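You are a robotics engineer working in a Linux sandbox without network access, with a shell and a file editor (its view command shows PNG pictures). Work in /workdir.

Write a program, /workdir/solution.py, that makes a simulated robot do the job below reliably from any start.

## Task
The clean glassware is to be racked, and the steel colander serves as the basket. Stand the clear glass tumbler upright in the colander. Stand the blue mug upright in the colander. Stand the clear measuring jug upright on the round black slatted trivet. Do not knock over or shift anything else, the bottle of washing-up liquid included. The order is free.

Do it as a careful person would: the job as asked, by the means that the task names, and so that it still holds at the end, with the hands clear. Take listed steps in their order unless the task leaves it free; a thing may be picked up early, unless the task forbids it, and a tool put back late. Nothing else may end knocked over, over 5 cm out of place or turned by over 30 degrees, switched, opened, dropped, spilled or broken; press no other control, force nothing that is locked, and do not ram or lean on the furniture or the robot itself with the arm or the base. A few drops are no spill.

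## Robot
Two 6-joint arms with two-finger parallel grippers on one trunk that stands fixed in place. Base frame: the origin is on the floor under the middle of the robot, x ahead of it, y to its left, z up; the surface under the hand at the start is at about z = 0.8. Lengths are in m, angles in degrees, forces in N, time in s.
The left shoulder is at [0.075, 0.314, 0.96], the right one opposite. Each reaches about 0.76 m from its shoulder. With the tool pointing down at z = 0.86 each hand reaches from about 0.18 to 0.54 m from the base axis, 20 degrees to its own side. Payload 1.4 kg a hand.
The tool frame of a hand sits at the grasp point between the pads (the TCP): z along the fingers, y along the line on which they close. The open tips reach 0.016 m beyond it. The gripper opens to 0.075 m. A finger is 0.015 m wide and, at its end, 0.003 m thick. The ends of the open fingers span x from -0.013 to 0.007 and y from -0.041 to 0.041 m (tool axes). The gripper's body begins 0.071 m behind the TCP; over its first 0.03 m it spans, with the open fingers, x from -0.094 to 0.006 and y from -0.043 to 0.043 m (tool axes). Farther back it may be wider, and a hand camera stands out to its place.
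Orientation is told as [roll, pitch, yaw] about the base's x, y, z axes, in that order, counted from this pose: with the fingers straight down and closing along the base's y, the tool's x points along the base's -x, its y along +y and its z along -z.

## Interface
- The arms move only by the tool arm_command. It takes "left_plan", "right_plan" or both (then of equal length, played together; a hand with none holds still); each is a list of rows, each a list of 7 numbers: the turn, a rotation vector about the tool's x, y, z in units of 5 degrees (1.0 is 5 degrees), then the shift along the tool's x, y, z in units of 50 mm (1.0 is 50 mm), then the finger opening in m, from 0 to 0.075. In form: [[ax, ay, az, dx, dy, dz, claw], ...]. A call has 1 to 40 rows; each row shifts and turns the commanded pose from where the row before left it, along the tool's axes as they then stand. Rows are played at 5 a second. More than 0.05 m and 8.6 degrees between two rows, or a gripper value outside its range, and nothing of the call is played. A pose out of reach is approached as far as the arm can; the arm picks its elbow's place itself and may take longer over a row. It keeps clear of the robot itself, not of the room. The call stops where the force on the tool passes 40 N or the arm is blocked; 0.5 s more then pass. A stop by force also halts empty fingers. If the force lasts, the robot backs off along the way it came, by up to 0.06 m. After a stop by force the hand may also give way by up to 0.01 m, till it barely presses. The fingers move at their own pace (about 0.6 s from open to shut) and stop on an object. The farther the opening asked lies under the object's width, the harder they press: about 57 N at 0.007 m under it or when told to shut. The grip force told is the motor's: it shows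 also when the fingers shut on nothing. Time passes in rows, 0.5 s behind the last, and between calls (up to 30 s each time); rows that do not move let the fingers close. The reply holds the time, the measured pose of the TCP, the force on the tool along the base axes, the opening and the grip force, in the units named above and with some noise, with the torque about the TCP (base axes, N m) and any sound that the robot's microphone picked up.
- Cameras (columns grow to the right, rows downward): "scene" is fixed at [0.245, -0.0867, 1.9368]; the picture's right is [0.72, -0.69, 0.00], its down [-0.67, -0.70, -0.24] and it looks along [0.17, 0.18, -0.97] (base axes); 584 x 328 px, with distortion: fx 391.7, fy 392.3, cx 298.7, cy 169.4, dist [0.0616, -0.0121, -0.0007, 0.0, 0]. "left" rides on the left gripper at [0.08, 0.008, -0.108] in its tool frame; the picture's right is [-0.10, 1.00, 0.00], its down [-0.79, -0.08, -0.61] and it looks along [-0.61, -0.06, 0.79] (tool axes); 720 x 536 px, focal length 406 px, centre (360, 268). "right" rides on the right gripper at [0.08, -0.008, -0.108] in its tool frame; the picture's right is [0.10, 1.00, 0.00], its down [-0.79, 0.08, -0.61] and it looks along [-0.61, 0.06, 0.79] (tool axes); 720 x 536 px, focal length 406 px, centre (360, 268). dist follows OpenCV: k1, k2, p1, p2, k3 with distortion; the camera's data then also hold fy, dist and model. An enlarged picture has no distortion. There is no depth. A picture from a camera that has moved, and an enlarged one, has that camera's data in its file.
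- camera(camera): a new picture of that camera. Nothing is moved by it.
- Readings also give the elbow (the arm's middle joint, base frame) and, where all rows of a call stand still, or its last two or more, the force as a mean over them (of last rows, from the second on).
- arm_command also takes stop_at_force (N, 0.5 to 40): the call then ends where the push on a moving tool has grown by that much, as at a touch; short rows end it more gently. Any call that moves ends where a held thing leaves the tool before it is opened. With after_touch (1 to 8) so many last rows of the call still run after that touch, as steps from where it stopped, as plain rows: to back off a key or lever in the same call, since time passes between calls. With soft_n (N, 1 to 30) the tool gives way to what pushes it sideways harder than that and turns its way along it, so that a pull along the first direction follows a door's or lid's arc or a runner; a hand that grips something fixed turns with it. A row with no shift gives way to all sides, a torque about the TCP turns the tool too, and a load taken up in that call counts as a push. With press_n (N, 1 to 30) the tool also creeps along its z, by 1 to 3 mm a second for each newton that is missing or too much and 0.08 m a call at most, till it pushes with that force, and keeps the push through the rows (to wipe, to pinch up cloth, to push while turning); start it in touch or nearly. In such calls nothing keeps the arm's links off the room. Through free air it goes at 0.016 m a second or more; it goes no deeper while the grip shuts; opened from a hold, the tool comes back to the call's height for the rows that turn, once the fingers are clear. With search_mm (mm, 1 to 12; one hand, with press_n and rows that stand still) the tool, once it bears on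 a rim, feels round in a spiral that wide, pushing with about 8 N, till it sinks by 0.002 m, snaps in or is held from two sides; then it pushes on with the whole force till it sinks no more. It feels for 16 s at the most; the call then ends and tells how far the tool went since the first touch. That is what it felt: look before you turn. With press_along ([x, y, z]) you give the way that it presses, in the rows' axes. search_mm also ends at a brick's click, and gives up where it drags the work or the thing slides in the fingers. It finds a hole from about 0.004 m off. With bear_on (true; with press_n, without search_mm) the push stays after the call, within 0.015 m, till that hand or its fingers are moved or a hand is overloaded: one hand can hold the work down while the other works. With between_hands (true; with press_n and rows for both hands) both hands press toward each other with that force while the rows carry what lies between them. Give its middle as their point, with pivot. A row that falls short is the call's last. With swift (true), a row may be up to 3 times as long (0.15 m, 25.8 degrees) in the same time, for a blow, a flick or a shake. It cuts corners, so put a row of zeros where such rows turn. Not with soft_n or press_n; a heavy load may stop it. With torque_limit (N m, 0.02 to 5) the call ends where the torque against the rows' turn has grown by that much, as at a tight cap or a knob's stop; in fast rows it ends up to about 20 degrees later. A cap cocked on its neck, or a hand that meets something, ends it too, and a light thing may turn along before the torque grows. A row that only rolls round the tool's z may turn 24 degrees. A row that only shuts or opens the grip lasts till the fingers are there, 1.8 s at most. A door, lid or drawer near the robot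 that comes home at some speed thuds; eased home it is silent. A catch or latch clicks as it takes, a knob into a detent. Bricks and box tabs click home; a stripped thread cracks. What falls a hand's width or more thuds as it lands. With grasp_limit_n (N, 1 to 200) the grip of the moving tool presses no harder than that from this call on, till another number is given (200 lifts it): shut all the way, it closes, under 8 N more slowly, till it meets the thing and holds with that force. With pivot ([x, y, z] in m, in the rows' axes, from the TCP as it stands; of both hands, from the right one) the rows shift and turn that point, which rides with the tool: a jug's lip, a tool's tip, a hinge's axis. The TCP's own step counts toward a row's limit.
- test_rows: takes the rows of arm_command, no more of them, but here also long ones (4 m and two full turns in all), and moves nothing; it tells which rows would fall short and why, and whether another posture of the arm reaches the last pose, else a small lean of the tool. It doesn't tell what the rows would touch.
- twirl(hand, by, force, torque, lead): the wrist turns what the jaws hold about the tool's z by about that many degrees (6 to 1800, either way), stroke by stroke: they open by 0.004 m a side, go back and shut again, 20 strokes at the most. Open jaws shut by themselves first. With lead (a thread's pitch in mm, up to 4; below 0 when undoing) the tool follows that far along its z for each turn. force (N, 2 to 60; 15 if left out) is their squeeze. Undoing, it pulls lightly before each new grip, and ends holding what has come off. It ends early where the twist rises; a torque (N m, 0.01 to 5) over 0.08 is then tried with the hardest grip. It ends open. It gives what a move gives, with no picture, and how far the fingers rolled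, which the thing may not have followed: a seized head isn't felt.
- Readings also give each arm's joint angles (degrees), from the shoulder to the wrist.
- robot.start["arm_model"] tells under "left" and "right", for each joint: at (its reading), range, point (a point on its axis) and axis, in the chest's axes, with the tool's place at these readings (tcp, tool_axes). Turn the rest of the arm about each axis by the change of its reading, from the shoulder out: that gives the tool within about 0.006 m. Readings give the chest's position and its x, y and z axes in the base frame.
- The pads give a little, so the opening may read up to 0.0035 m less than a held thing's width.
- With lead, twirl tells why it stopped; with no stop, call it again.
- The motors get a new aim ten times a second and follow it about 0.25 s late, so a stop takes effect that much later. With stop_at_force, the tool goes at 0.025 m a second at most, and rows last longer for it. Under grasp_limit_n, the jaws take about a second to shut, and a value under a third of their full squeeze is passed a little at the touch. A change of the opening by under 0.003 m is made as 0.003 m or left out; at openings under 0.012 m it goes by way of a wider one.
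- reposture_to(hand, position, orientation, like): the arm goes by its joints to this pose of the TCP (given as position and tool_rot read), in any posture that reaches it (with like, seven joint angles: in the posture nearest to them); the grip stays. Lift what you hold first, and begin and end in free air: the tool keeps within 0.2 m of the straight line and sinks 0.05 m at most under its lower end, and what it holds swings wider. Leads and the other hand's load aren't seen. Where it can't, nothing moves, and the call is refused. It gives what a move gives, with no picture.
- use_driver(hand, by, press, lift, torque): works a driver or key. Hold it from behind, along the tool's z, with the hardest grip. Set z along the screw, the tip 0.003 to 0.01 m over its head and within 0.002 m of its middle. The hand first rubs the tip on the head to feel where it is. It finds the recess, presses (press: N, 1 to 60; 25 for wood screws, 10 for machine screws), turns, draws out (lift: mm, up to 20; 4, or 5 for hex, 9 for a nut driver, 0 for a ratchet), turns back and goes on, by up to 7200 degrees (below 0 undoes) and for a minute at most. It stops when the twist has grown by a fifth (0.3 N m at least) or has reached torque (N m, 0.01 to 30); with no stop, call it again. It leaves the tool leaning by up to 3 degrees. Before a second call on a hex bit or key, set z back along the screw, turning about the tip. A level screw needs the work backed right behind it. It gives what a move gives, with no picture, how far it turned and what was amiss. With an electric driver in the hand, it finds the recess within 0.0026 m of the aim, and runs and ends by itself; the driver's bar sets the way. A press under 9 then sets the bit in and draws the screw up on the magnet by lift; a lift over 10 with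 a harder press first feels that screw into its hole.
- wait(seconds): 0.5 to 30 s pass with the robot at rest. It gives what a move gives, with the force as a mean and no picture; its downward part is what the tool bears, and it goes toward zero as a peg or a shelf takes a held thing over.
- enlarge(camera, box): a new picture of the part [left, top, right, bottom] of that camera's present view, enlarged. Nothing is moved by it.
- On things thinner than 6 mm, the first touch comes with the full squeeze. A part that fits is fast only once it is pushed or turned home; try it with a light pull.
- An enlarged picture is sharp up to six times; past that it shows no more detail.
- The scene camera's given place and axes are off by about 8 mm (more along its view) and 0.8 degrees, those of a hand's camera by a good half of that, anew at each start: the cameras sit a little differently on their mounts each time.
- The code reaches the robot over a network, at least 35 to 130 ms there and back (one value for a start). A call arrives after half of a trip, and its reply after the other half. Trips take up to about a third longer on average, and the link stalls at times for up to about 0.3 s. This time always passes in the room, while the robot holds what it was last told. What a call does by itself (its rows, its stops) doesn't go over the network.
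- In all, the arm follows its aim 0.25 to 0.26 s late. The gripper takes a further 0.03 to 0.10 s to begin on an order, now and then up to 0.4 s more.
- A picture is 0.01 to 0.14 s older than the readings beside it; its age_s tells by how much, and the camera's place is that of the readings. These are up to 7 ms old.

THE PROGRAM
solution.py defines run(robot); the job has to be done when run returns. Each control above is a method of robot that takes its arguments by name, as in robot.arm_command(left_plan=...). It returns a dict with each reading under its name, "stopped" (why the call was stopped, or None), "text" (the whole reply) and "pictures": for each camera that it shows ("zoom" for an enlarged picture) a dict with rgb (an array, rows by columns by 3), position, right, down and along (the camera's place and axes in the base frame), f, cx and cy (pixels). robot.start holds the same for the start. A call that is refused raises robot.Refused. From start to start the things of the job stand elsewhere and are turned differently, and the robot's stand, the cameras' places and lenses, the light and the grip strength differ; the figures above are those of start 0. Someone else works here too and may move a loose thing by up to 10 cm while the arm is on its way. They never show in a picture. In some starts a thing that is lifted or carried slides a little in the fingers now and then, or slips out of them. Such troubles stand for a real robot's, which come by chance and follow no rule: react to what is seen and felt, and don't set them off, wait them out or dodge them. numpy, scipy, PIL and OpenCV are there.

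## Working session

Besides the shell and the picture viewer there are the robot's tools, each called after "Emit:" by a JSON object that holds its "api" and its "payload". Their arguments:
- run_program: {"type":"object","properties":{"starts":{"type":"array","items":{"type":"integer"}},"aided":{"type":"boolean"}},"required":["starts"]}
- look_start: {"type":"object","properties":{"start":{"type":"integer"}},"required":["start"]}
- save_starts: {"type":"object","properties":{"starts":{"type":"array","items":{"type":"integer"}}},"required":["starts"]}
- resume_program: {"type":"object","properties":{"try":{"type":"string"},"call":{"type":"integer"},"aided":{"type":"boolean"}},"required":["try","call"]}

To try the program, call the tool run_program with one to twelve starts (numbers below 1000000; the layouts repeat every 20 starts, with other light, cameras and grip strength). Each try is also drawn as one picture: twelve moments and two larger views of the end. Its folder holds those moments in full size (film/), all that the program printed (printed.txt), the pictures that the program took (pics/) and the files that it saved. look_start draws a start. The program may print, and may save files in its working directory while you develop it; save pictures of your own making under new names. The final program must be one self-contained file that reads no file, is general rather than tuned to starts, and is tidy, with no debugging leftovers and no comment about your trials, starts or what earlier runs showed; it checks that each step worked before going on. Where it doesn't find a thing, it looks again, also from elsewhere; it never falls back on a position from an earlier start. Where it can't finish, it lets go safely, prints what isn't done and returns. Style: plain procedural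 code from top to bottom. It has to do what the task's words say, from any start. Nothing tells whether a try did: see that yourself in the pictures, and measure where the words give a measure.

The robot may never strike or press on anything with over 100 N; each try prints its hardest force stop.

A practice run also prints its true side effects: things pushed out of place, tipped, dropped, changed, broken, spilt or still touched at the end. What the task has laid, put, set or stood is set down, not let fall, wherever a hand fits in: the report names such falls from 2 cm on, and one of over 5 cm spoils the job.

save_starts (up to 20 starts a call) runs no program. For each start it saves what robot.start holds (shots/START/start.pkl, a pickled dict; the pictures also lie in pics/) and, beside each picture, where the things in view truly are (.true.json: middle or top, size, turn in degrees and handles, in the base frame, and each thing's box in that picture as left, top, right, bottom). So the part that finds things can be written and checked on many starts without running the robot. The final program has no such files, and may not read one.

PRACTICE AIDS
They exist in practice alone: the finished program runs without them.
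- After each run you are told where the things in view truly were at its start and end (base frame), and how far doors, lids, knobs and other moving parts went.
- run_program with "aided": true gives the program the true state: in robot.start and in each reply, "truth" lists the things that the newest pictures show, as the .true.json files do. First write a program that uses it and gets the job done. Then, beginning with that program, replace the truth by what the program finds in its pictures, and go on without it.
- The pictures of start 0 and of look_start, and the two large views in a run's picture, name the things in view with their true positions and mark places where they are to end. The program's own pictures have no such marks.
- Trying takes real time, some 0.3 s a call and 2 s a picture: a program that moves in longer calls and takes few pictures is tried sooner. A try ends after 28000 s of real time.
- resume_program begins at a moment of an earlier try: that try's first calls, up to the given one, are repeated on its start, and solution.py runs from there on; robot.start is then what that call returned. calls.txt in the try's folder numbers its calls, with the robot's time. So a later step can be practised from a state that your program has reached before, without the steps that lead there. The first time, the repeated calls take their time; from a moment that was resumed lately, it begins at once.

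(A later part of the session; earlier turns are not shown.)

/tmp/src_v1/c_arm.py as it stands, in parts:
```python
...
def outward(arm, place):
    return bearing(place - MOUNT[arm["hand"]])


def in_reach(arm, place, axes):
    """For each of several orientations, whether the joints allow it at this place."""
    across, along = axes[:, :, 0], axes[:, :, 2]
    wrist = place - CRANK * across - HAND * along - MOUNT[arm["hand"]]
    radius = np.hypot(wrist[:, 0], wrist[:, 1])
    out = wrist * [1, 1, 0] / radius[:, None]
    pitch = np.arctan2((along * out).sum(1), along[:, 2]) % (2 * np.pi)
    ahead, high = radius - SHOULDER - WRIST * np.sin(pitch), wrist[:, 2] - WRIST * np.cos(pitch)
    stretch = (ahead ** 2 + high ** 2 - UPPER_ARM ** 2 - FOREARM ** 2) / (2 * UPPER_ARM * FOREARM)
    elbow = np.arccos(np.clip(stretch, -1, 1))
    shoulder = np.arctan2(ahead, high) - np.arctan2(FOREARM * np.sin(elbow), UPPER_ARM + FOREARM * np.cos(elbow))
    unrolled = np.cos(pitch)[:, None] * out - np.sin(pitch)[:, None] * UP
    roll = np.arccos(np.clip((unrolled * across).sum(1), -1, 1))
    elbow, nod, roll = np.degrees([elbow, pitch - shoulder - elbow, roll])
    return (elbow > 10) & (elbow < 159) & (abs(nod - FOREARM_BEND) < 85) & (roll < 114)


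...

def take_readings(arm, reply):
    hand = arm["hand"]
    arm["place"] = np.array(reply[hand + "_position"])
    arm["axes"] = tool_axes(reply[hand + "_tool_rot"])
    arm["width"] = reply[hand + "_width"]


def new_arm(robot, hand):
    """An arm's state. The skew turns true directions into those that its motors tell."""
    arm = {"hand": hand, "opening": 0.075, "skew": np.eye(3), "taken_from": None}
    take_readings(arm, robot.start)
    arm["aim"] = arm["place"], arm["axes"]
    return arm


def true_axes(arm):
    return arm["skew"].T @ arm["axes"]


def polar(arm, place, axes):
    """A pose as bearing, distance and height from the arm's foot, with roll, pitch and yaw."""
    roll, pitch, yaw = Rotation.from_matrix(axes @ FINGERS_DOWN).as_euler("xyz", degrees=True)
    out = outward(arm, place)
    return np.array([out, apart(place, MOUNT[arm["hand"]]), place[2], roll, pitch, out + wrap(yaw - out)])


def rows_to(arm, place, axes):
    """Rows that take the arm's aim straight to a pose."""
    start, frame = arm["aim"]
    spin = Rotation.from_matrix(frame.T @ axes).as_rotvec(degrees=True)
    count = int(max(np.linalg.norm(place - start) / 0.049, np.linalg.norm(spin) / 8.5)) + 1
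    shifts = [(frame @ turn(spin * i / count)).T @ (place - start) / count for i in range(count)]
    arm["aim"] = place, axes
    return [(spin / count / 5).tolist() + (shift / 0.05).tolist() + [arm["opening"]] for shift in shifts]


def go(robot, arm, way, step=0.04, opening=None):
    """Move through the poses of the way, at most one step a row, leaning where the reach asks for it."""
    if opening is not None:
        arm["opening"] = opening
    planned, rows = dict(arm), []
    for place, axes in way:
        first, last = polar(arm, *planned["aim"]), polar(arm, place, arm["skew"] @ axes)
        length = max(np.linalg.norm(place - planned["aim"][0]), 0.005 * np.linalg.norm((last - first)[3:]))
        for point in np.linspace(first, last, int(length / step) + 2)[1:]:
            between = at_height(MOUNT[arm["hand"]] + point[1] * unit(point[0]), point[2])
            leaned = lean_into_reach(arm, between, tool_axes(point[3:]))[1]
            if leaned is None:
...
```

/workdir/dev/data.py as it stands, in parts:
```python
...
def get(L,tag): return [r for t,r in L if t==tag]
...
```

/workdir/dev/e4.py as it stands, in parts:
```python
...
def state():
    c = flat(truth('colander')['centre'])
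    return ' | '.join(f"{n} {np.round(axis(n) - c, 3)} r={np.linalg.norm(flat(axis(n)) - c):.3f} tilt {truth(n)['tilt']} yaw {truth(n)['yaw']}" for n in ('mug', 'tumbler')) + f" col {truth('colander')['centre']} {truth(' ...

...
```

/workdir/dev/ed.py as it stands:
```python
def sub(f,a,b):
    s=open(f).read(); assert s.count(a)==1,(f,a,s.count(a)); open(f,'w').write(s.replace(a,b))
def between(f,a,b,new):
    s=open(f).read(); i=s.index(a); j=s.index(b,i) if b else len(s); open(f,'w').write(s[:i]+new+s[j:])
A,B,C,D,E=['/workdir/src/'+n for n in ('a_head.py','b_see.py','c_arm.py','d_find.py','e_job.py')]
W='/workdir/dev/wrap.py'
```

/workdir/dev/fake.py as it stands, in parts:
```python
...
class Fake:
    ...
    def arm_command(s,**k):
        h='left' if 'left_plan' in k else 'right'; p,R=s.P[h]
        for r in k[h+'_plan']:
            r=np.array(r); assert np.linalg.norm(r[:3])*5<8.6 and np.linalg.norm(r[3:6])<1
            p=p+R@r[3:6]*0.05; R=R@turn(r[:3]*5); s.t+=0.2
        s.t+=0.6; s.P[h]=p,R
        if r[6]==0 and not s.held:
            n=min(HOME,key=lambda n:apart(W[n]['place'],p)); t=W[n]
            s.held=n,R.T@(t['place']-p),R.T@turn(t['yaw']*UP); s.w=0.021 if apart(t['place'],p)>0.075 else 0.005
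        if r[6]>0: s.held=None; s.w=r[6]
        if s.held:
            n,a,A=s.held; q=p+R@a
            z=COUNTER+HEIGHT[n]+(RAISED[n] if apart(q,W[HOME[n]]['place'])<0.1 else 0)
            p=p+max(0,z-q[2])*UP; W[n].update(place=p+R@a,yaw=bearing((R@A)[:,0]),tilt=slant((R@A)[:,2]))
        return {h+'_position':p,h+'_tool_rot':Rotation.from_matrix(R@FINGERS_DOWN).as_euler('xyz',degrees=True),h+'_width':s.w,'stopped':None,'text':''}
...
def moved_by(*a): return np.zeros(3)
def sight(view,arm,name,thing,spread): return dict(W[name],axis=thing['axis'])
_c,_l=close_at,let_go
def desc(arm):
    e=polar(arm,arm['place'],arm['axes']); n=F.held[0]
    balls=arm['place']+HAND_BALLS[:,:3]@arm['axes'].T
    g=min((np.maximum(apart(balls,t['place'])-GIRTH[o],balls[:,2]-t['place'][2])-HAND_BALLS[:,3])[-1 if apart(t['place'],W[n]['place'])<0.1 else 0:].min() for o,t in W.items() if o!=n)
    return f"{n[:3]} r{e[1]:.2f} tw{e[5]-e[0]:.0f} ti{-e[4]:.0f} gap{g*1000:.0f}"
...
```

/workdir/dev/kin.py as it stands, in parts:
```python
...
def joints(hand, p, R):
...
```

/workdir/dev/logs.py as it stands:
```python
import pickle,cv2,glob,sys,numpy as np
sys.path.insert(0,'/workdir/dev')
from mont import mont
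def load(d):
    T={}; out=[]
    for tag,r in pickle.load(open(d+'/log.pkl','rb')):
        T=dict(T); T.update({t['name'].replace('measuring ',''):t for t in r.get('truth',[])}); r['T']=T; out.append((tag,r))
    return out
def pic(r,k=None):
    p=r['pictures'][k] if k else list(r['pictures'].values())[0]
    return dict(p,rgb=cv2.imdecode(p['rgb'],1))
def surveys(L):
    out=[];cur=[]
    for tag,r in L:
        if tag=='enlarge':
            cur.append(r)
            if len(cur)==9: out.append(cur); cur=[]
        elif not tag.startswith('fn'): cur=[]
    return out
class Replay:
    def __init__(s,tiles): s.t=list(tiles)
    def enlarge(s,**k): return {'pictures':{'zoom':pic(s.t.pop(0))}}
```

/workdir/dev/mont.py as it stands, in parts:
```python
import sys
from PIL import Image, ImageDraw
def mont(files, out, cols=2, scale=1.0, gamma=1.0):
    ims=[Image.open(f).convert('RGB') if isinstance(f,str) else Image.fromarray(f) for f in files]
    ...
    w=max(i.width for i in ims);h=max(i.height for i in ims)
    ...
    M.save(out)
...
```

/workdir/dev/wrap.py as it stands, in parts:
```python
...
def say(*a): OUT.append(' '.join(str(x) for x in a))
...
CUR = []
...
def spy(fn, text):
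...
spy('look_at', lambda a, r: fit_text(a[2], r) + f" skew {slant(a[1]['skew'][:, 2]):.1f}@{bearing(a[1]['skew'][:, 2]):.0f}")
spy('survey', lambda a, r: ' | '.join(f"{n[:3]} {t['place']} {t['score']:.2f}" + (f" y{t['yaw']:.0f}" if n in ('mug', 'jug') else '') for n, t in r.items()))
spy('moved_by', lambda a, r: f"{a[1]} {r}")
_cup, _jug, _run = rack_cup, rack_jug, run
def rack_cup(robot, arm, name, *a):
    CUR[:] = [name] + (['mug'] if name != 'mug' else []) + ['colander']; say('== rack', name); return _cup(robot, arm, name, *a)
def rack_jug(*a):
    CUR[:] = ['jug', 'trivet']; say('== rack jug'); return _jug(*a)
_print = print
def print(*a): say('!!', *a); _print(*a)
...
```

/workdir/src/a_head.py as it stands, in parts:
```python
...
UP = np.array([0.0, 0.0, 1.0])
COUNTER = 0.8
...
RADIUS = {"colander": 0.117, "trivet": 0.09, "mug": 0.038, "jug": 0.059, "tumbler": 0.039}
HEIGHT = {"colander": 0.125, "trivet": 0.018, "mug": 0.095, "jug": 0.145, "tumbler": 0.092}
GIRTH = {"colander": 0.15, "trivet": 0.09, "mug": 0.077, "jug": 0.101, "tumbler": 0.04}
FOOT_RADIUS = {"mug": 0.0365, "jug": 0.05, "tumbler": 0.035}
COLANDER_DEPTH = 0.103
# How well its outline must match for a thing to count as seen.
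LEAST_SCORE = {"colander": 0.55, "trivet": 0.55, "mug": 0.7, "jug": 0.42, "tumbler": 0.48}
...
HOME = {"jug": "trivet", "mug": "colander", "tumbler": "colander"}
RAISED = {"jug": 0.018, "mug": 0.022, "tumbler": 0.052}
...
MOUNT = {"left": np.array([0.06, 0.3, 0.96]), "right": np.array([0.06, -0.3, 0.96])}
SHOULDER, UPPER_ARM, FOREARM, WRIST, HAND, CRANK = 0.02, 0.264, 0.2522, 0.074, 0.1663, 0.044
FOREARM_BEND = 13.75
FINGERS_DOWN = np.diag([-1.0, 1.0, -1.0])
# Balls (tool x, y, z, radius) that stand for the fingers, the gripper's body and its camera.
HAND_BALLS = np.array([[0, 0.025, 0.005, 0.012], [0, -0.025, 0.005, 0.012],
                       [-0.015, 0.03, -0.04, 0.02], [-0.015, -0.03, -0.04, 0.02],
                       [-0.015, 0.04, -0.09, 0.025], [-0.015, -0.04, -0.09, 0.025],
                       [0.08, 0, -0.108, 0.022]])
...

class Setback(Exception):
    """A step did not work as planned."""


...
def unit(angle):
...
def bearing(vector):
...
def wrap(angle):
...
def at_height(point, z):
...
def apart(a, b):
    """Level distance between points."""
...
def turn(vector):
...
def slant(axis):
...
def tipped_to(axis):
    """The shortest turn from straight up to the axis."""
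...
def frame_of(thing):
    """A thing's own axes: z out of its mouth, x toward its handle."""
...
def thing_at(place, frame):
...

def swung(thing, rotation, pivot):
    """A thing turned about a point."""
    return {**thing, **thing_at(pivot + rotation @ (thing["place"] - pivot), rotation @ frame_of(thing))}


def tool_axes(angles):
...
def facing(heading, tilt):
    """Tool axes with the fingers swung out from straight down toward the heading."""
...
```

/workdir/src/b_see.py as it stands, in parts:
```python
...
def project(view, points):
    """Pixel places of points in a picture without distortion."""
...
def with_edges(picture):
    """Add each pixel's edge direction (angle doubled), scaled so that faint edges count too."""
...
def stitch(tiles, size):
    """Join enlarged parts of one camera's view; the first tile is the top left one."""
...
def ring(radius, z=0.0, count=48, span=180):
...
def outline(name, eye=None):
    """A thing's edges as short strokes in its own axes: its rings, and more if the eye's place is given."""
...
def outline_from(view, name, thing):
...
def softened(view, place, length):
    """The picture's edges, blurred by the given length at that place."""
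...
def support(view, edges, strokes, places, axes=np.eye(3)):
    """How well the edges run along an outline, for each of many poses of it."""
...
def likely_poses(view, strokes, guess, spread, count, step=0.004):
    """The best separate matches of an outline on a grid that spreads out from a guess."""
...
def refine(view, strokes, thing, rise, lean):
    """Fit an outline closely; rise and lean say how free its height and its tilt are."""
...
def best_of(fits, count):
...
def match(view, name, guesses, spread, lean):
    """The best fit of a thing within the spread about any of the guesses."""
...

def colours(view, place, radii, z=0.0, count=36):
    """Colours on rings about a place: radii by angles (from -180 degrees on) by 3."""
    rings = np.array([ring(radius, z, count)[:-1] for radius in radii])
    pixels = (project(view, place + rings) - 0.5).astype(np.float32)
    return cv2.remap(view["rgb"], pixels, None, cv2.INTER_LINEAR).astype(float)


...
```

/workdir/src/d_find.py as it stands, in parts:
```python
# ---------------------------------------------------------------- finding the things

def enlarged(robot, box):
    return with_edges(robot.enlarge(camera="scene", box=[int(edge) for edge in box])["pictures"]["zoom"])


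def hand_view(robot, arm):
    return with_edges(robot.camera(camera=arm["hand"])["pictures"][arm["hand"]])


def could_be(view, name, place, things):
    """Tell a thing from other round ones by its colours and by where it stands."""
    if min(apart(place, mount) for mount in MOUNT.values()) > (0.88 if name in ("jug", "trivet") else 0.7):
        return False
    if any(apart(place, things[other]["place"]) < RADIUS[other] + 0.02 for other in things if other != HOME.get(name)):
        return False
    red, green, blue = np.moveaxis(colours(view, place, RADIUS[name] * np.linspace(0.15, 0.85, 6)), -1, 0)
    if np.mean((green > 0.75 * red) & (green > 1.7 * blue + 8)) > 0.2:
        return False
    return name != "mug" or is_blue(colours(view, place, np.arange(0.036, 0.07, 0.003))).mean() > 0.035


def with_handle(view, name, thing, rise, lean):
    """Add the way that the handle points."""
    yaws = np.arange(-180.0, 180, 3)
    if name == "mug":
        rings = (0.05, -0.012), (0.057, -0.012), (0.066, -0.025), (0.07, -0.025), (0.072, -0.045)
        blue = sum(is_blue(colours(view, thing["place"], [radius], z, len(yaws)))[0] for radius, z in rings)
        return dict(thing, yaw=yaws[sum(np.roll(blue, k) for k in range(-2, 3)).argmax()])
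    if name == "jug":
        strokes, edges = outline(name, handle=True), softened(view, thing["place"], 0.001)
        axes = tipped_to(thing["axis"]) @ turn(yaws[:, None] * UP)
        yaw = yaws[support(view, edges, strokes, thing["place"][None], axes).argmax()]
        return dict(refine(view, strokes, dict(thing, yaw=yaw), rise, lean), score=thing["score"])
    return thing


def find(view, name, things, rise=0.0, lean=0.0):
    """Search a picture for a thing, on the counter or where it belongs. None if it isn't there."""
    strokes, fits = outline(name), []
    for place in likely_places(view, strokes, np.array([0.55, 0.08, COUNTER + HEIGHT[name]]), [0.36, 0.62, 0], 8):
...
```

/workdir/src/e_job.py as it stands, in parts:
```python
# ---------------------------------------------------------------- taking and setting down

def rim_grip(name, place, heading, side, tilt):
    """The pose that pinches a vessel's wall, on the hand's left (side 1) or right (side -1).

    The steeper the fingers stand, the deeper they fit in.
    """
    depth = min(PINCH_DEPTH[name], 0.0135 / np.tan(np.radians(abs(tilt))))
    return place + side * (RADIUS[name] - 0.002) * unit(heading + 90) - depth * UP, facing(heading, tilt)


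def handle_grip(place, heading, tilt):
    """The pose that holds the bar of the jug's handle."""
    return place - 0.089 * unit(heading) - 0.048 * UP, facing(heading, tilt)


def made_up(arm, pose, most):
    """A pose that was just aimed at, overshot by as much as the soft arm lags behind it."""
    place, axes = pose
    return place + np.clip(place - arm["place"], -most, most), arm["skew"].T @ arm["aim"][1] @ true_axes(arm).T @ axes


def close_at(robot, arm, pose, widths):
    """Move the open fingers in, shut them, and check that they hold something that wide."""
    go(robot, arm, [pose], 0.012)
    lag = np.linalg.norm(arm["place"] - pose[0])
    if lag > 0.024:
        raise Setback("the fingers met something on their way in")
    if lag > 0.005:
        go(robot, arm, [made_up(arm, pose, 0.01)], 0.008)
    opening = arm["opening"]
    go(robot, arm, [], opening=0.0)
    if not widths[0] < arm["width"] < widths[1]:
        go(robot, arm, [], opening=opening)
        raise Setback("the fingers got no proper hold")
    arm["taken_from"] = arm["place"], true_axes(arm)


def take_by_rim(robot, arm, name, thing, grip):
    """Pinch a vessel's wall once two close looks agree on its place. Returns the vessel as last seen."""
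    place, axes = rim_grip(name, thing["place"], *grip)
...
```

```bash
cd /workdir && cat > /tmp/a.py <<'E'
import sys; sys.path.insert(0,'dev')
from logs import *
for f in sorted(glob.glob('src/[a-e]_*.py')): exec(open(f).read())
L=load(sorted(glob.glob('runs/013*'))[0]); ims=[]
for t,r in L:
    if t=='arm_command': p=np.array(r['left_position']); R=tool_axes(r['left_tool_rot'])
    if t=='enlarge':
        v=pic(r); k=1-len(ims); res=0.0004
        Z,X=np.meshgrid(np.arange(-0.26,0.05,res),np.arange(-0.12,0.12,res))
        uv=project(v,p-k*0.03*R[:,0]+Z[...,None]*R[:,2]+X[...,None]*R[:,k]).astype(np.float32)-0.5
        im=(255*(cv2.remap(v['rgb'],uv[...,0],uv[...,1],cv2.INTER_CUBIC)/255.)**0.55).astype(np.uint8)
        for z in range(-26,5):
            for x in range(-12,12):
                cv2.circle(im,(int((z+26)*25),int((x+12)*25)),4 if x==z==0 else 2 if x%5==0 and z%5==0 else 0,(255,255,0),-1)
        for b in HAND_BALLS: cv2.circle(im,(int((b[2]+.26)/res),int((b[k]+.12)/res)),int(b[3]/res),(255,0,0),1)
        ims.append(im)
cv2.imwrite('/tmp/o.png',np.hstack(ims)[...,::-1])
E
python3 /tmp/a.py
```

```text
(no output)
```

View /tmp/o.png

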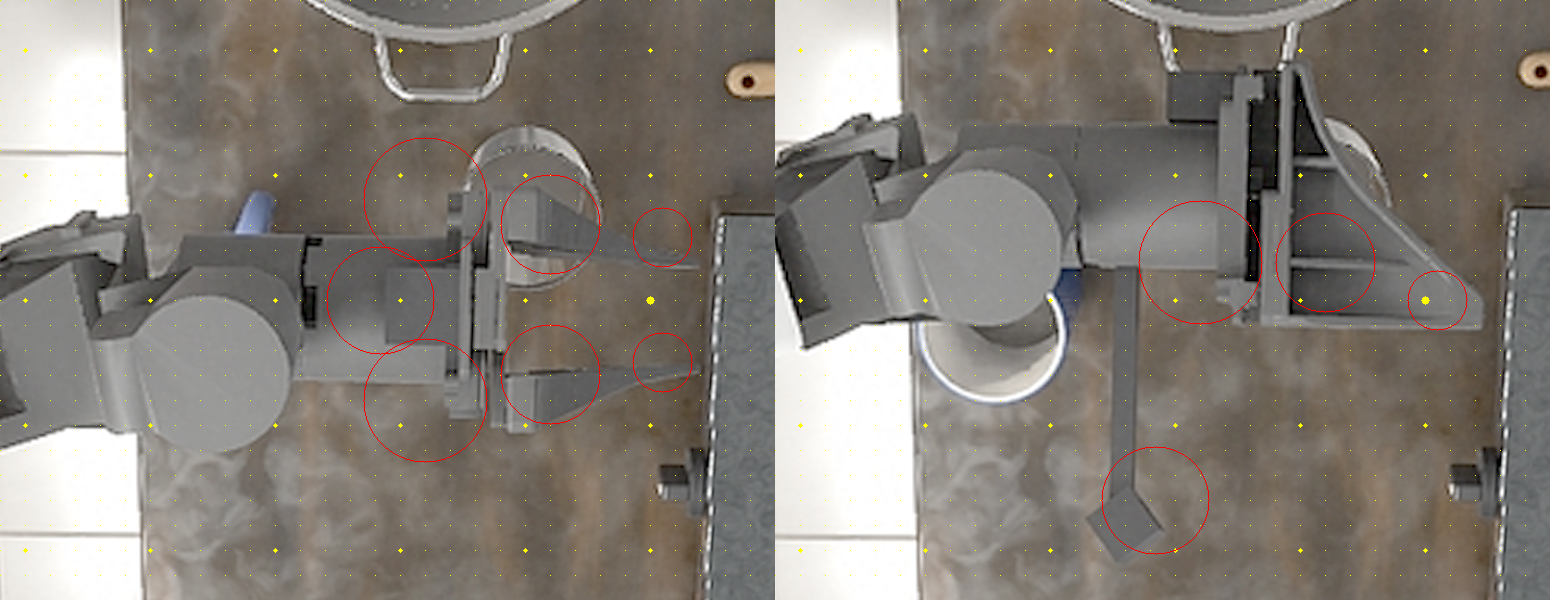

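```bash
cd /workdir && python3 - <<'E'
import sys; sys.path.insert(0,'dev')
from ed import *
between(A,'# Balls (tool','class Setback','''# A finger is a flat wedge with one edge along the tool's z: its angle, and its point if it were sharp.
WEDGE, WEDGE_POINT = 45, np.array([0.007, 0.0, 0.028])
# Balls (tool x, y, z, radius) that stand for the fingers, the gripper's body, the wrist and the camera.
HAND_BALLS = np.array([[0, 0.022, 0.008, 0.008], [0, -0.022, 0.008, 0.008],
                       [-0.012, 0.03, -0.025, 0.016], [-0.012, -0.03, -0.025, 0.016],
                       [-0.012, 0.03, -0.06, 0.021], [-0.012, -0.03, -0.06, 0.021],
                       [-0.075, 0.03, -0.065, 0.021], [-0.075, -0.03, -0.065, 0.021],
                       [-0.044, 0, -0.115, 0.032], [-0.044, 0, -0.17, 0.045],
                       [0.04, 0, -0.117, 0.012], [0.085, 0, -0.116, 0.02]])

TRAVEL_HEIGHT = 1.07
# The fingers go into a vessel till they are this wide at its rim.
PINCH_SPAN = {"jug": 0.055, "mug": 0.046, "tumbler": 0.048}
# Squeeze in N: gentle on a wall, and all there is on the jug's handle, where the weight has leverage.
WALL_SQUEEZE = {"jug": 22, "mug": 14, "tumbler": 14}
HANDLE_SQUEEZE = 200
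UPRIGHT = 12
TRIES = 7


''')
between(B,'def colours',None,'''def colours(view, points):
    """The colours at rows of points, with the picture's colour cast taken out."""
    sample = view["rgb"][::8, ::8].reshape(-1, 3) + 6.0
    cast = np.median(sample / sample.mean(1, keepdims=True), 0)
    pixels = (project(view, points) - 0.5).astype(np.float32)
    return np.moveaxis((cv2.remap(view["rgb"], pixels, None, cv2.INTER_LINEAR) + 6.0) / cast, -1, 0)


def is_blue(view, points):
    red, green, blue = colours(view, points)
    return (blue > 1.2 * red) & (blue > 1.22 * green)


''')
between(C,'def in_reach','def take_readings','''def joints(arm, place, axes):
    """The elbow's bend and the wrist's nod and roll, for each of several orientations at one place."""
    across, along = axes[:, :, 0], axes[:, :, 2]
    wrist = place - CRANK * across - HAND * along - MOUNT[arm["hand"]]
    radius = np.hypot(wrist[:, 0], wrist[:, 1])
    out = wrist * [1, 1, 0] / radius[:, None]
    pitch = np.arctan2((along * out).sum(1), along[:, 2]) % (2 * np.pi)
    ahead, high = radius - SHOULDER - WRIST * np.sin(pitch), wrist[:, 2] - WRIST * np.cos(pitch)
    stretch = (ahead ** 2 + high ** 2 - UPPER_ARM ** 2 - FOREARM ** 2) / (2 * UPPER_ARM * FOREARM)
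    elbow = np.arccos(np.clip(stretch, -1, 1))
    shoulder = np.arctan2(ahead, high) - np.arctan2(FOREARM * np.sin(elbow), UPPER_ARM + FOREARM * np.cos(elbow))
    unrolled = np.cos(pitch)[:, None] * out - np.sin(pitch)[:, None] * UP
    roll = np.arccos(np.clip((unrolled * across).sum(1), -1, 1))
    return np.degrees([elbow, pitch - shoulder - elbow, roll])


def lean_into_reach(arm, place, axes):
    """The least swing of the fingers, outward or inward, that brings a pose into reach, and its axes."""
    leaned = turn(LEANS[:, None] * unit(outward(arm, place) - 90)) @ axes
    elbow, nod, roll = joints(arm, place, leaned)
    good = np.flatnonzero((elbow > 18) & (elbow < 159) & (abs(nod - FOREARM_BEND) < 85) & (roll < 114))
    return (abs(LEANS[good[0]]), leaned[good[0]]) if len(good) else (np.inf, None)


def clearance(pose, obstacles):
    """How near the hand comes to the counter or to any of the things."""
    balls = pose[0] + HAND_BALLS[:, :3] @ pose[1].T
    gaps = balls[:, 2] - COUNTER
    for name, thing in obstacles.items():
        off, above = apart(balls, middle(name, thing)), balls[:, 2] - top(name, thing)
        beside = off - GIRTH[name]
        if name == "colander":
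            beside = np.maximum(beside, np.interp(above, *BOWL) - off)
        gaps = np.minimum(gaps, np.maximum(beside, above))
    return (gaps - HAND_BALLS[:, 3]).min()


def awkwardness(arm, pose, obstacles):
    """A cost for a hand pose that is twisted, hard to reach or close to other things."""
    place, axes = pose
    roll = joints(arm, place, axes[None])[2, 0]
    return roll + 8 * lean_into_reach(arm, place, axes)[0] + 4000 * max(0, 0.025 - clearance(pose, obstacles))


''')
sub(A,'''FINGERS_DOWN = np''','''LEANS = np.array(sorted(np.arange(-30, 60, 0.5), key=abs))
FINGERS_DOWN = np''')
sub(A,'''COLANDER_DEPTH = 0.103
''','''# The colander's inside: its depth, and its radius at some heights from the rim.
COLANDER_DEPTH = 0.103
BOWL = (-COLANDER_DEPTH, -0.05, 0.0), (0.055, 0.095, 0.108)
''')
sub(A,'''def swung''','''def middle(name, thing):
    return thing["place"] - HEIGHT[name] / 2 * thing["axis"]


def top(name, thing):
    return thing["place"][2] + RADIUS[name] * np.hypot(*thing["axis"][:2])


def swung''')
between(C,'def new_arm',None,'''def new_arm(robot, hand):
    """An arm's state. The skew turns true directions into those that its motors tell."""
    arm = {"hand": hand, "opening": 0.075, "skew": np.eye(3), "held": None}
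    take_readings(arm, robot.start)
    arm["aim"] = arm["place"], arm["axes"]
    return arm


def true_axes(arm):
    return arm["skew"].T @ arm["axes"]


def polar(arm, place):
    """A place as bearing, distance and height from the arm's foot."""
    return np.array([outward(arm, place), apart(place, MOUNT[arm["hand"]]), place[2]])


def wrist_turn(arm, pose):
    """The turn about the tool's axes from the arm's aim to a pose, less the whole arm's swing."""
    start, frame = arm["aim"]
    swing = turn((outward(arm, pose[0]) - outward(arm, start)) * UP)
    return Rotation.from_matrix((swing @ frame).T @ arm["skew"] @ pose[1]).as_rotvec(degrees=True)


def rows_to(arm, place, axes, step):
    """Rows that take the arm's aim straight to a near pose; more of them where the elbow would whip."""
    start, frame = arm["aim"]
    spin = Rotation.from_matrix(frame.T @ axes).as_rotvec(degrees=True)
    bend = abs(joints(arm, place, axes[None]) - joints(arm, start, frame[None]))[0, 0]
    count = int(max(np.linalg.norm(place - start) / 0.049, np.linalg.norm(spin) / 8.5, bend / (250 * step))) + 1
    shifts = [(frame @ turn(spin * i / count)).T @ (place - start) / count for i in range(count)]
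    arm["aim"] = place, axes
    return [(spin / count / 5).tolist() + (shift / 0.05).tolist() + [arm["opening"]] for shift in shifts]


def go(robot, arm, way, step=0.04, opening=None, **options):
    """Move through the poses of the way, at most one step a row, leaning where the reach asks for it."""
    if opening is not None:
        arm["opening"] = opening
    planned, rows = dict(arm), []
    for pose in way:
        start, frame = planned["aim"]
        first, last, spin = polar(arm, start), polar(arm, pose[0]), wrist_turn(planned, pose)
        length = max(np.linalg.norm(pose[0] - start), 0.005 * np.linalg.norm(spin))
        for part in np.linspace(0, 1, int(length / step) + 2)[1:]:
            out, distance, height = first + part * (last - first)
            place = at_height(MOUNT[arm["hand"]] + distance * unit(out), height)
            axes = lean_into_reach(arm, place, turn((out - first[0]) * UP) @ frame @ turn(part * spin))[1]
            if axes is None:
                raise Setback("the way is out of reach")
            rows += rows_to(planned, place, axes, step)
    rows.append([0, 0, 0, 0, 0, 0, arm["opening"]])
    for i in range(0, len(rows), 40):
        reply = robot.arm_command(**{arm["hand"] + "_plan": rows[i:i + 40]}, **options)
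        take_readings(arm, reply)
        if reply["stopped"] or "out of reach" in reply["text"]:
            arm["aim"] = arm["place"], arm["axes"]
            raise Setback(reply["stopped"] or "the arm fell short")
    arm["aim"] = planned["aim"]


def made_up(arm, pose, most):
    """A pose that was just aimed at, overshot by as much as the soft arm lags behind it."""
    place, axes = pose
    lag = arm["skew"].T @ arm["aim"][1] @ true_axes(arm).T
    return place + np.clip(place - arm["place"], -most, most), lag @ axes


def travel(robot, arm, pose, step=0.04, opening=None):
    """Go up, across above everything on the counter, and down to a pose; a long turn unwinds the wrist first."""
    way = [(at_height(pose[0], TRAVEL_HEIGHT), pose[1]), pose]
    if np.linalg.norm(wrist_turn(arm, pose)) > 115:
        halfway = at_height((arm["place"] + pose[0]) / 2, TRAVEL_HEIGHT)
        way.insert(0, (halfway, facing(outward(arm, halfway), 35)))
    if arm["place"][2] < TRAVEL_HEIGHT - 0.03:
        way.insert(0, (at_height(arm["place"], TRAVEL_HEIGHT - 0.02), true_axes(arm)))
    go(robot, arm, way, step, opening)


def park(robot, arm):
    """Take the hand to its own side, clear of the counter and of the scene camera's view."""
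    heading = 70 if arm["hand"] == "left" else -70
    place = at_height(MOUNT[arm["hand"]] + 0.27 * unit(heading), TRAVEL_HEIGHT)
    if np.linalg.norm(arm["place"] - place) > 0.03:
        travel(robot, arm, (place, facing(heading, 15)))


''')
open(D,'w').write('''# ---------------------------------------------------------------- finding the things

def enlarged(robot, box):
    return with_edges(robot.enlarge(camera="scene", box=[int(edge) for edge in box])["pictures"]["zoom"])


def hand_view(robot, arm):
    return with_edges(robot.camera(camera=arm["hand"])["pictures"][arm["hand"]])


def view_from_above(robot, arm, place):
    out = outward(arm, place)
    travel(robot, arm, (at_height(place - 0.1 * unit(out), 1.025), facing(out, 20)), opening=0.075)
    return hand_view(robot, arm)


def is_home(name, things):
    """Whether a vessel is at its trivet or colander, upright or not."""
    if name not in things or HOME[name] not in things:
        return False
    return apart(middle(name, things[name]), things[HOME[name]]["place"]) < (0.04 if name == "jug" else 0.09)


def could_be(view, name, thing, things):
    """Tell a thing from other round ones by where it is and by its colours: none is green or yellow."""
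    place = middle(name, thing)
    if min(apart(place, mount) for mount in MOUNT.values()) > (0.88 if name in ("jug", "trivet") else 0.7):
        return False
    if any(apart(place, middle(other, things[other])) < RADIUS[other] + 0.02 for other in things if other != HOME.get(name)):
        return False
    centre = thing["place"] if slant(thing["axis"]) < 45 else place
    red, green, blue = colours(view, centre + [ring(RADIUS[name] * part) for part in np.linspace(0.15, 0.85, 6)])
    if np.mean((green > 0.75 * red) & (green > 1.6 * blue)) > 0.2:
        return False
    return name != "mug" or is_blue(view, centre + [ring(radius) for radius in np.arange(0.036, 0.073, 0.003)]).mean() > 0.035


def with_handle(view, name, thing, rise, lean):
    """Add the way that the handle points."""
    yaws = np.arange(-180.0, 180, 3)
    frames = tipped_to(thing["axis"]) @ turn(yaws[:, None] * UP)
    if name == "mug":
        handle = np.array([[0.05, 0, -0.012], [0.057, 0, -0.012], [0.066, 0, -0.025], [0.07, 0, -0.025], [0.072, 0, -0.045]])
        blue = is_blue(view, thing["place"] + handle @ frames.swapaxes(1, 2)).sum(1)
        eye = (view["position"] - thing["place"]) / np.linalg.norm(view["position"] - thing["place"])
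        blue = blue * (0.5 + abs(frames[:, :, 1] @ eye))  # blue counts more where the body isn't behind it
        return dict(thing, yaw=yaws[sum(np.roll(blue, k) for k in range(-2, 3)).argmax()])
    if name == "jug":
        scores = support(view, softened(view, thing["place"], 0.001), outline(name, UP), thing["place"][None], frames)
        thing = dict(thing, yaw=yaws[scores.argmax()])
        return dict(refine(view, outline_from(view, name, thing), thing, rise, lean), score=thing["score"])
    return thing


def find_standing(view, name, things, centre, spread, lean=0.0):
    """Search a picture for an upright thing, on the counter or where it belongs. None if it isn't there."""
    strokes, fits, rise = outline(name), [], min(spread[2], 0.003)
    guess = {"place": at_height(centre, COUNTER + HEIGHT[name]), "axis": UP, "yaw": 0.0}
    for thing in likely_poses(view, strokes, guess, spread, 8):
        home = things.get(HOME.get(name))
        if home and not rise and apart(thing["place"], home["place"]) < RADIUS[HOME[name]]:
            ray = view["position"] - thing["place"]
            thing["place"] = thing["place"] + ray * RAISED[name] / ray[2]
        if could_be(view, name, thing, things):
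            fits.append(refine(view, strokes, thing, rise, lean))
    fits = [fit for fit in best_of(fits, 1) if fit["score"] > LEAST_SCORE[name]]
    return with_handle(view, name, fits[0], rise, lean) if fits else None


def find_fallen(view, name, things):
    """Search the scene for a vessel that lies on the counter, or leans or lies in the colander."""
    areas = [([0.45, y, COUNTER + RADIUS[name] - 0.002], [0.22, 0.2, 0], 87) for y in (-0.25, 0.15, 0.55)]
    if "colander" in things:
        areas += [(things["colander"]["place"] - 0.05 * UP, [0.06, 0.06, 0], tip) for tip in range(20, 111, 10)]
    rough = []
    for (centre, spread, tip), way in product(areas, range(0, 360, 10)):
        guess = swung({"place": centre + HEIGHT[name] / 2 * UP, "axis": UP, "yaw": way - 90.0}, turn(tip * unit(way)), centre)
        rough += likely_poses(view, outline_from(view, name, guess)[::2], guess, spread, 2)
    rough = best_of([thing for thing in best_of(rough, 300) if could_be(view, name, thing, things)], 16)
    fits = [refine(view, outline_from(view, name, thing), thing, 0.0, 4.0) for thing in rough]
    fits = [fit for fit in best_of(fits, 1) if fit["score"] > LEAST_SCORE[name]]
    return with_handle(view, name, fits[0], 0.0, 2.0) if fits else None


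def survey(robot):
    """All things that the scene camera shows."""
    tiles = [enlarged(robot, [x, y, x + 200, y + 112]) for x in (0, 192, 384) for y in (0, 108, 216)]
    view, things = stitch(tiles, (1752, 984)), {}
    for name in RADIUS:
        thing = find_standing(view, name, things, [0.55, 0.1], [0.36, 0.64, 0])
        if thing is None and name in HOME:
            thing = find_fallen(view, name, things)
        if thing:
            things[name] = dict(thing, surveyed=thing)
    return things


def moved_by(robot, name, thing):
    """How far the scene camera now shows a thing from where it was surveyed."""
    if "surveyed" not in thing:
        return np.zeros(3)
    before, scene = thing["surveyed"], robot.camera(camera="scene")["pictures"]["scene"]
    centre = project(scene, before["place"])
    half = (RADIUS[name] + 0.1) * scene["f"] / np.linalg.norm(before["place"] - scene["position"])
    view = enlarged(robot, np.clip([centre - half, centre + half], 0, scene["rgb"].shape[1::-1]).ravel())
    now = match(view, name, [before], [0.12, 0.12, 0], 0.0)
    return now["place"] - before["place"] if now["score"] > LEAST_SCORE[name] else np.zeros(3)


def sight(view, arm, name, guesses, spread):
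    """A thing as a hand camera shows it near one of the guesses, with the arm's skew taken out."""
    skew, hand = arm["skew"], arm["place"]
    seen = match(view, name, [swung(guess, skew, hand) for guess in guesses], spread, 2.0)
    return {**guesses[0], **swung(seen, skew.T, hand)}


def look_at(view, arm, name, thing, level=True, spread=(0.04, 0.04, 0.025)):
    """Sight a thing that must be there. If it stands level, learn from it how skew the hand is."""
    guesses = [thing]
    if not level:
        guesses += [swung(thing, turn(frame_of(thing) @ unit(way) * tip), middle(name, thing))
                    for tip, step in ((9, 60), (19, 30)) for way in range(0, 360, step)]
    seen = sight(view, arm, name, guesses, spread)
    if seen["score"] < LEAST_SCORE[name] or level and slant(arm["skew"] @ seen["axis"]) > 12:
        raise Setback(f"the {name} isn't where it was seen before")
    if level:
        arm["skew"] = tipped_to(arm["skew"] @ seen["axis"])
        seen = dict(swung(seen, tipped_to(seen["axis"]).T, arm["place"]), axis=UP)
    return seen


def search_by_hand(robot, arms, name, things):
    """Add a thing that the scene camera doesn't show, looking over the counter with the hand cameras."""
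    for arm in arms:
        for distance, heading in ((0.4, 20), (0.4, -8), (0.4, -36), (0.6, -25), (0.55, 5)):
            centre = MOUNT[arm["hand"]] + distance * unit(heading if arm["hand"] == "left" else -heading)
            view = view_from_above(robot, arm, centre)
            thing = find_standing(view, name, things, centre, [0.18, 0.18, 0.02], 2.0)
            if thing and slant(thing["axis"]) < 10:
                arm["skew"] = tipped_to(thing["axis"])
                thing = sight(view, arm, name, [swung(thing, arm["skew"].T, arm["place"])], (0.01, 0.01, 0.01))
                if thing["score"] > LEAST_SCORE[name] and abs(thing["place"][2] - COUNTER - HEIGHT[name]) < 0.025:
                    things[name] = dict(thing, axis=UP)
                    break
        park(robot, arm)
        if name in things:
            return


def look_into_colander(robot, arm, things):
    """See the colander from close by, and how the vessels in it stand."""
    inside = [name for name in ("mug", "tumbler") if is_home(name, things)]
    before = things["colander"]
    view = view_from_above(robot, arm, before["place"])
    things["colander"] = look_at(view, arm, "colander", before)
    for name in inside:
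        expected = dict(things[name], place=things[name]["place"] + things["colander"]["place"] - before["place"])
        things[name] = look_at(view, arm, name, expected, False, (0.017, 0.017, 0.033))


''')
open(E,'w').write('''# ---------------------------------------------------------------- taking and setting down

def rim_grip(name, thing, heading, side, tilt):
    """The pose that pinches a vessel's wall, on the hand's left (side 1) or right (side -1).

    Heading and tilt count as if the vessel stood upright.
    """
    back, front = np.tan(np.radians([tilt, WEDGE - tilt]))
    depth = PINCH_SPAN[name] / (back + front)
    point = side * (RADIUS[name] - 0.004) * unit(heading + 90) + depth * ((back - front) / 2 * unit(heading) - UP)
    axes, frame = facing(heading, tilt), tipped_to(thing["axis"])
    return thing["place"] + frame @ (point - axes @ WEDGE_POINT), frame @ axes


def wall_is_free(name, thing, heading, side):
    """Whether a pinch keeps off the handle and the spout."""
    off = abs(wrap(heading + 90 * side - thing["yaw"]))
    return {"tumbler": True, "mug": off > 55, "jug": 40 < off < 130}[name]


def handle_grip(place, heading, tilt):
    """The pose that holds the bar of the jug's handle."""
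    return place - 0.089 * unit(heading) - 0.048 * UP, facing(heading, tilt)


def note_hold(arm, thing):
    """Keep the held thing's place and axes in the tool's frame."""
    arm["hold"] = true_axes(arm).T @ (thing["place"] - arm["place"]), true_axes(arm).T @ frame_of(thing)


def close_on(robot, arm, name, thing, pose, squeeze, widths):
    """Move the open fingers in, shut them, and check that they hold something that wide."""
    go(robot, arm, [pose], 0.012)
    lag = np.linalg.norm(arm["place"] - pose[0])
    if lag > 0.024:
        raise Setback("the fingers met something on their way in")
    if lag > 0.005:
        go(robot, arm, [made_up(arm, pose, 0.01)], 0.008)
    opening = arm["opening"]
    go(robot, arm, [], opening=0.0, grasp_limit_n=squeeze)
    if not widths[0] < arm["width"] < widths[1]:
        go(robot, arm, [], opening=opening)
        raise Setback("the fingers got no proper hold")
    arm["held"] = name
    note_hold(arm, thing)


def take_by_rim(robot, arm, name, thing, grip):
    """Pinch a vessel's wall once two close looks agree on its place. Returns the vessel as last seen."""
    planned, level = thing["place"], slant(thing["axis"]) < 0.01
    place, axes = rim_grip(name, thing, *grip)
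    back = -(0.03 + RADIUS[name]) * axes[:, 2]
    travel(robot, arm, (place + 1.6 * back, axes), opening=0.04)
    thing = look_at(hand_view(robot, arm), arm, name, thing, level)
    for _ in range(4):
        before = thing["place"]
        if apart(before, planned) > 0.045:
            break
        place, axes = rim_grip(name, thing, *grip)
        go(robot, arm, [(place + back, axes)], 0.025)
        thing = look_at(hand_view(robot, arm), arm, name, thing, level, (0.04, 0.04, 0.013))
        if apart(thing["place"], before) < 0.006:
            close_on(robot, arm, name, thing, rim_grip(name, thing, *grip), WALL_SQUEEZE[name], (0.002, 0.017))
            return thing
    raise Setback(f"the {name} has been moved")


def check_hold(view, arm):
    """See how the held vessel sits in the fingers now. Returns how far it has slid down and swung."""
    name, (offset, frame), axes = arm["held"], arm["hold"], true_axes(arm)
    if arm["width"] < 0.002:
        raise Setback(f"the {name} has slipped out")
    before = thing_at(arm["place"] + axes @ offset, axes @ frame)
    guesses = [swung(dict(before, place=before["place"] - 0.018 * UP), turn(swing * axes[:, 1]), arm["place"])
               for swing in range(-18, 67 if name == "jug" else 19, 6)]
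    seen = sight(view, arm, name, guesses, (0.017, 0.017, 0.029))
    if seen["score"] < 0.35:
        return 0.0, 0.0
    note_hold(arm, seen)
    return offset @ frame[:, 2] - (seen["place"] - arm["place"]) @ seen["axis"], slant((axes @ frame).T @ seen["axis"])


def standing_on(arm, foot, axes, axis=UP):
    """The hand pose, near the given axes, that stands the held vessel on a spot."""
    offset, frame = arm["hold"]
    axes = tipped_to(axis) @ tipped_to(axes @ frame[:, 2]).T @ axes
    return foot + HEIGHT[arm["held"]] * axis - axes @ offset, axes


def set_down(robot, arm, pose, early=0.03):
    """Lower the held thing till it rests, no more than so early; the soft arm then stops following."""
    above = pose[0] + (early + 0.02) * UP, pose[1]
    go(robot, arm, [above], 0.015)
    aim, axes = made_up(arm, above, 0.008)
    heights = []
    for height in np.arange(above[0][2] - 0.01, pose[0][2] - 0.065, -0.008):
        go(robot, arm, [(at_height(aim, height), axes)], 0.009)
        heights.append(arm["place"][2])
        if len(heights) > 2 and heights[-3] - heights[-1] < 0.006 and heights[-1] > height + 0.006:
            if heights[-1] > pose[0][2] + early:
                raise Setback(f"the {arm['held']} came down on something too high")
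            return
    raise Setback(f"the {arm['held']} found nothing to stand on")


def let_go(robot, arm, away=0.085 * UP):
    """Stop pressing, open, and draw the fingers away."""
    place, axes = arm["place"], true_axes(arm)
    go(robot, arm, [(place, axes)], 0.01)
    arm["held"] = None
    go(robot, arm, [], opening=0.032 if arm["width"] < 0.017 else 0.06)
    go(robot, arm, [(place + away, axes)], 0.015)


def others_than(name, things):
    return {other: thing for other, thing in things.items() if other != name}


def stand_on_counter(robot, arm, spot, things):
    """Stand the held vessel on a free spot of the counter, however it sits in the fingers."""
    check_hold(hand_view(robot, arm), arm)
    foot, others, plans = at_height(spot, COUNTER), others_than(arm["held"], things), []
    for spin in range(-180, 180, 10):
        pose = standing_on(arm, foot, turn(spin * UP) @ true_axes(arm))
        plans.append((awkwardness(arm, pose, others) + 1.2 * abs(spin), spin, pose))
    place, axes = min(plans)[2]
    travel(robot, arm, (place + 0.08 * UP, axes), 0.025)
    if max(np.abs(check_hold(hand_view(robot, arm), arm)) / [0.008, 6]) > 1:
        place, axes = standing_on(arm, foot, axes)
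    set_down(robot, arm, (place, axes), 0.05)
    let_go(robot, arm, 0.06 * UP - 0.03 * axes[:, 2])


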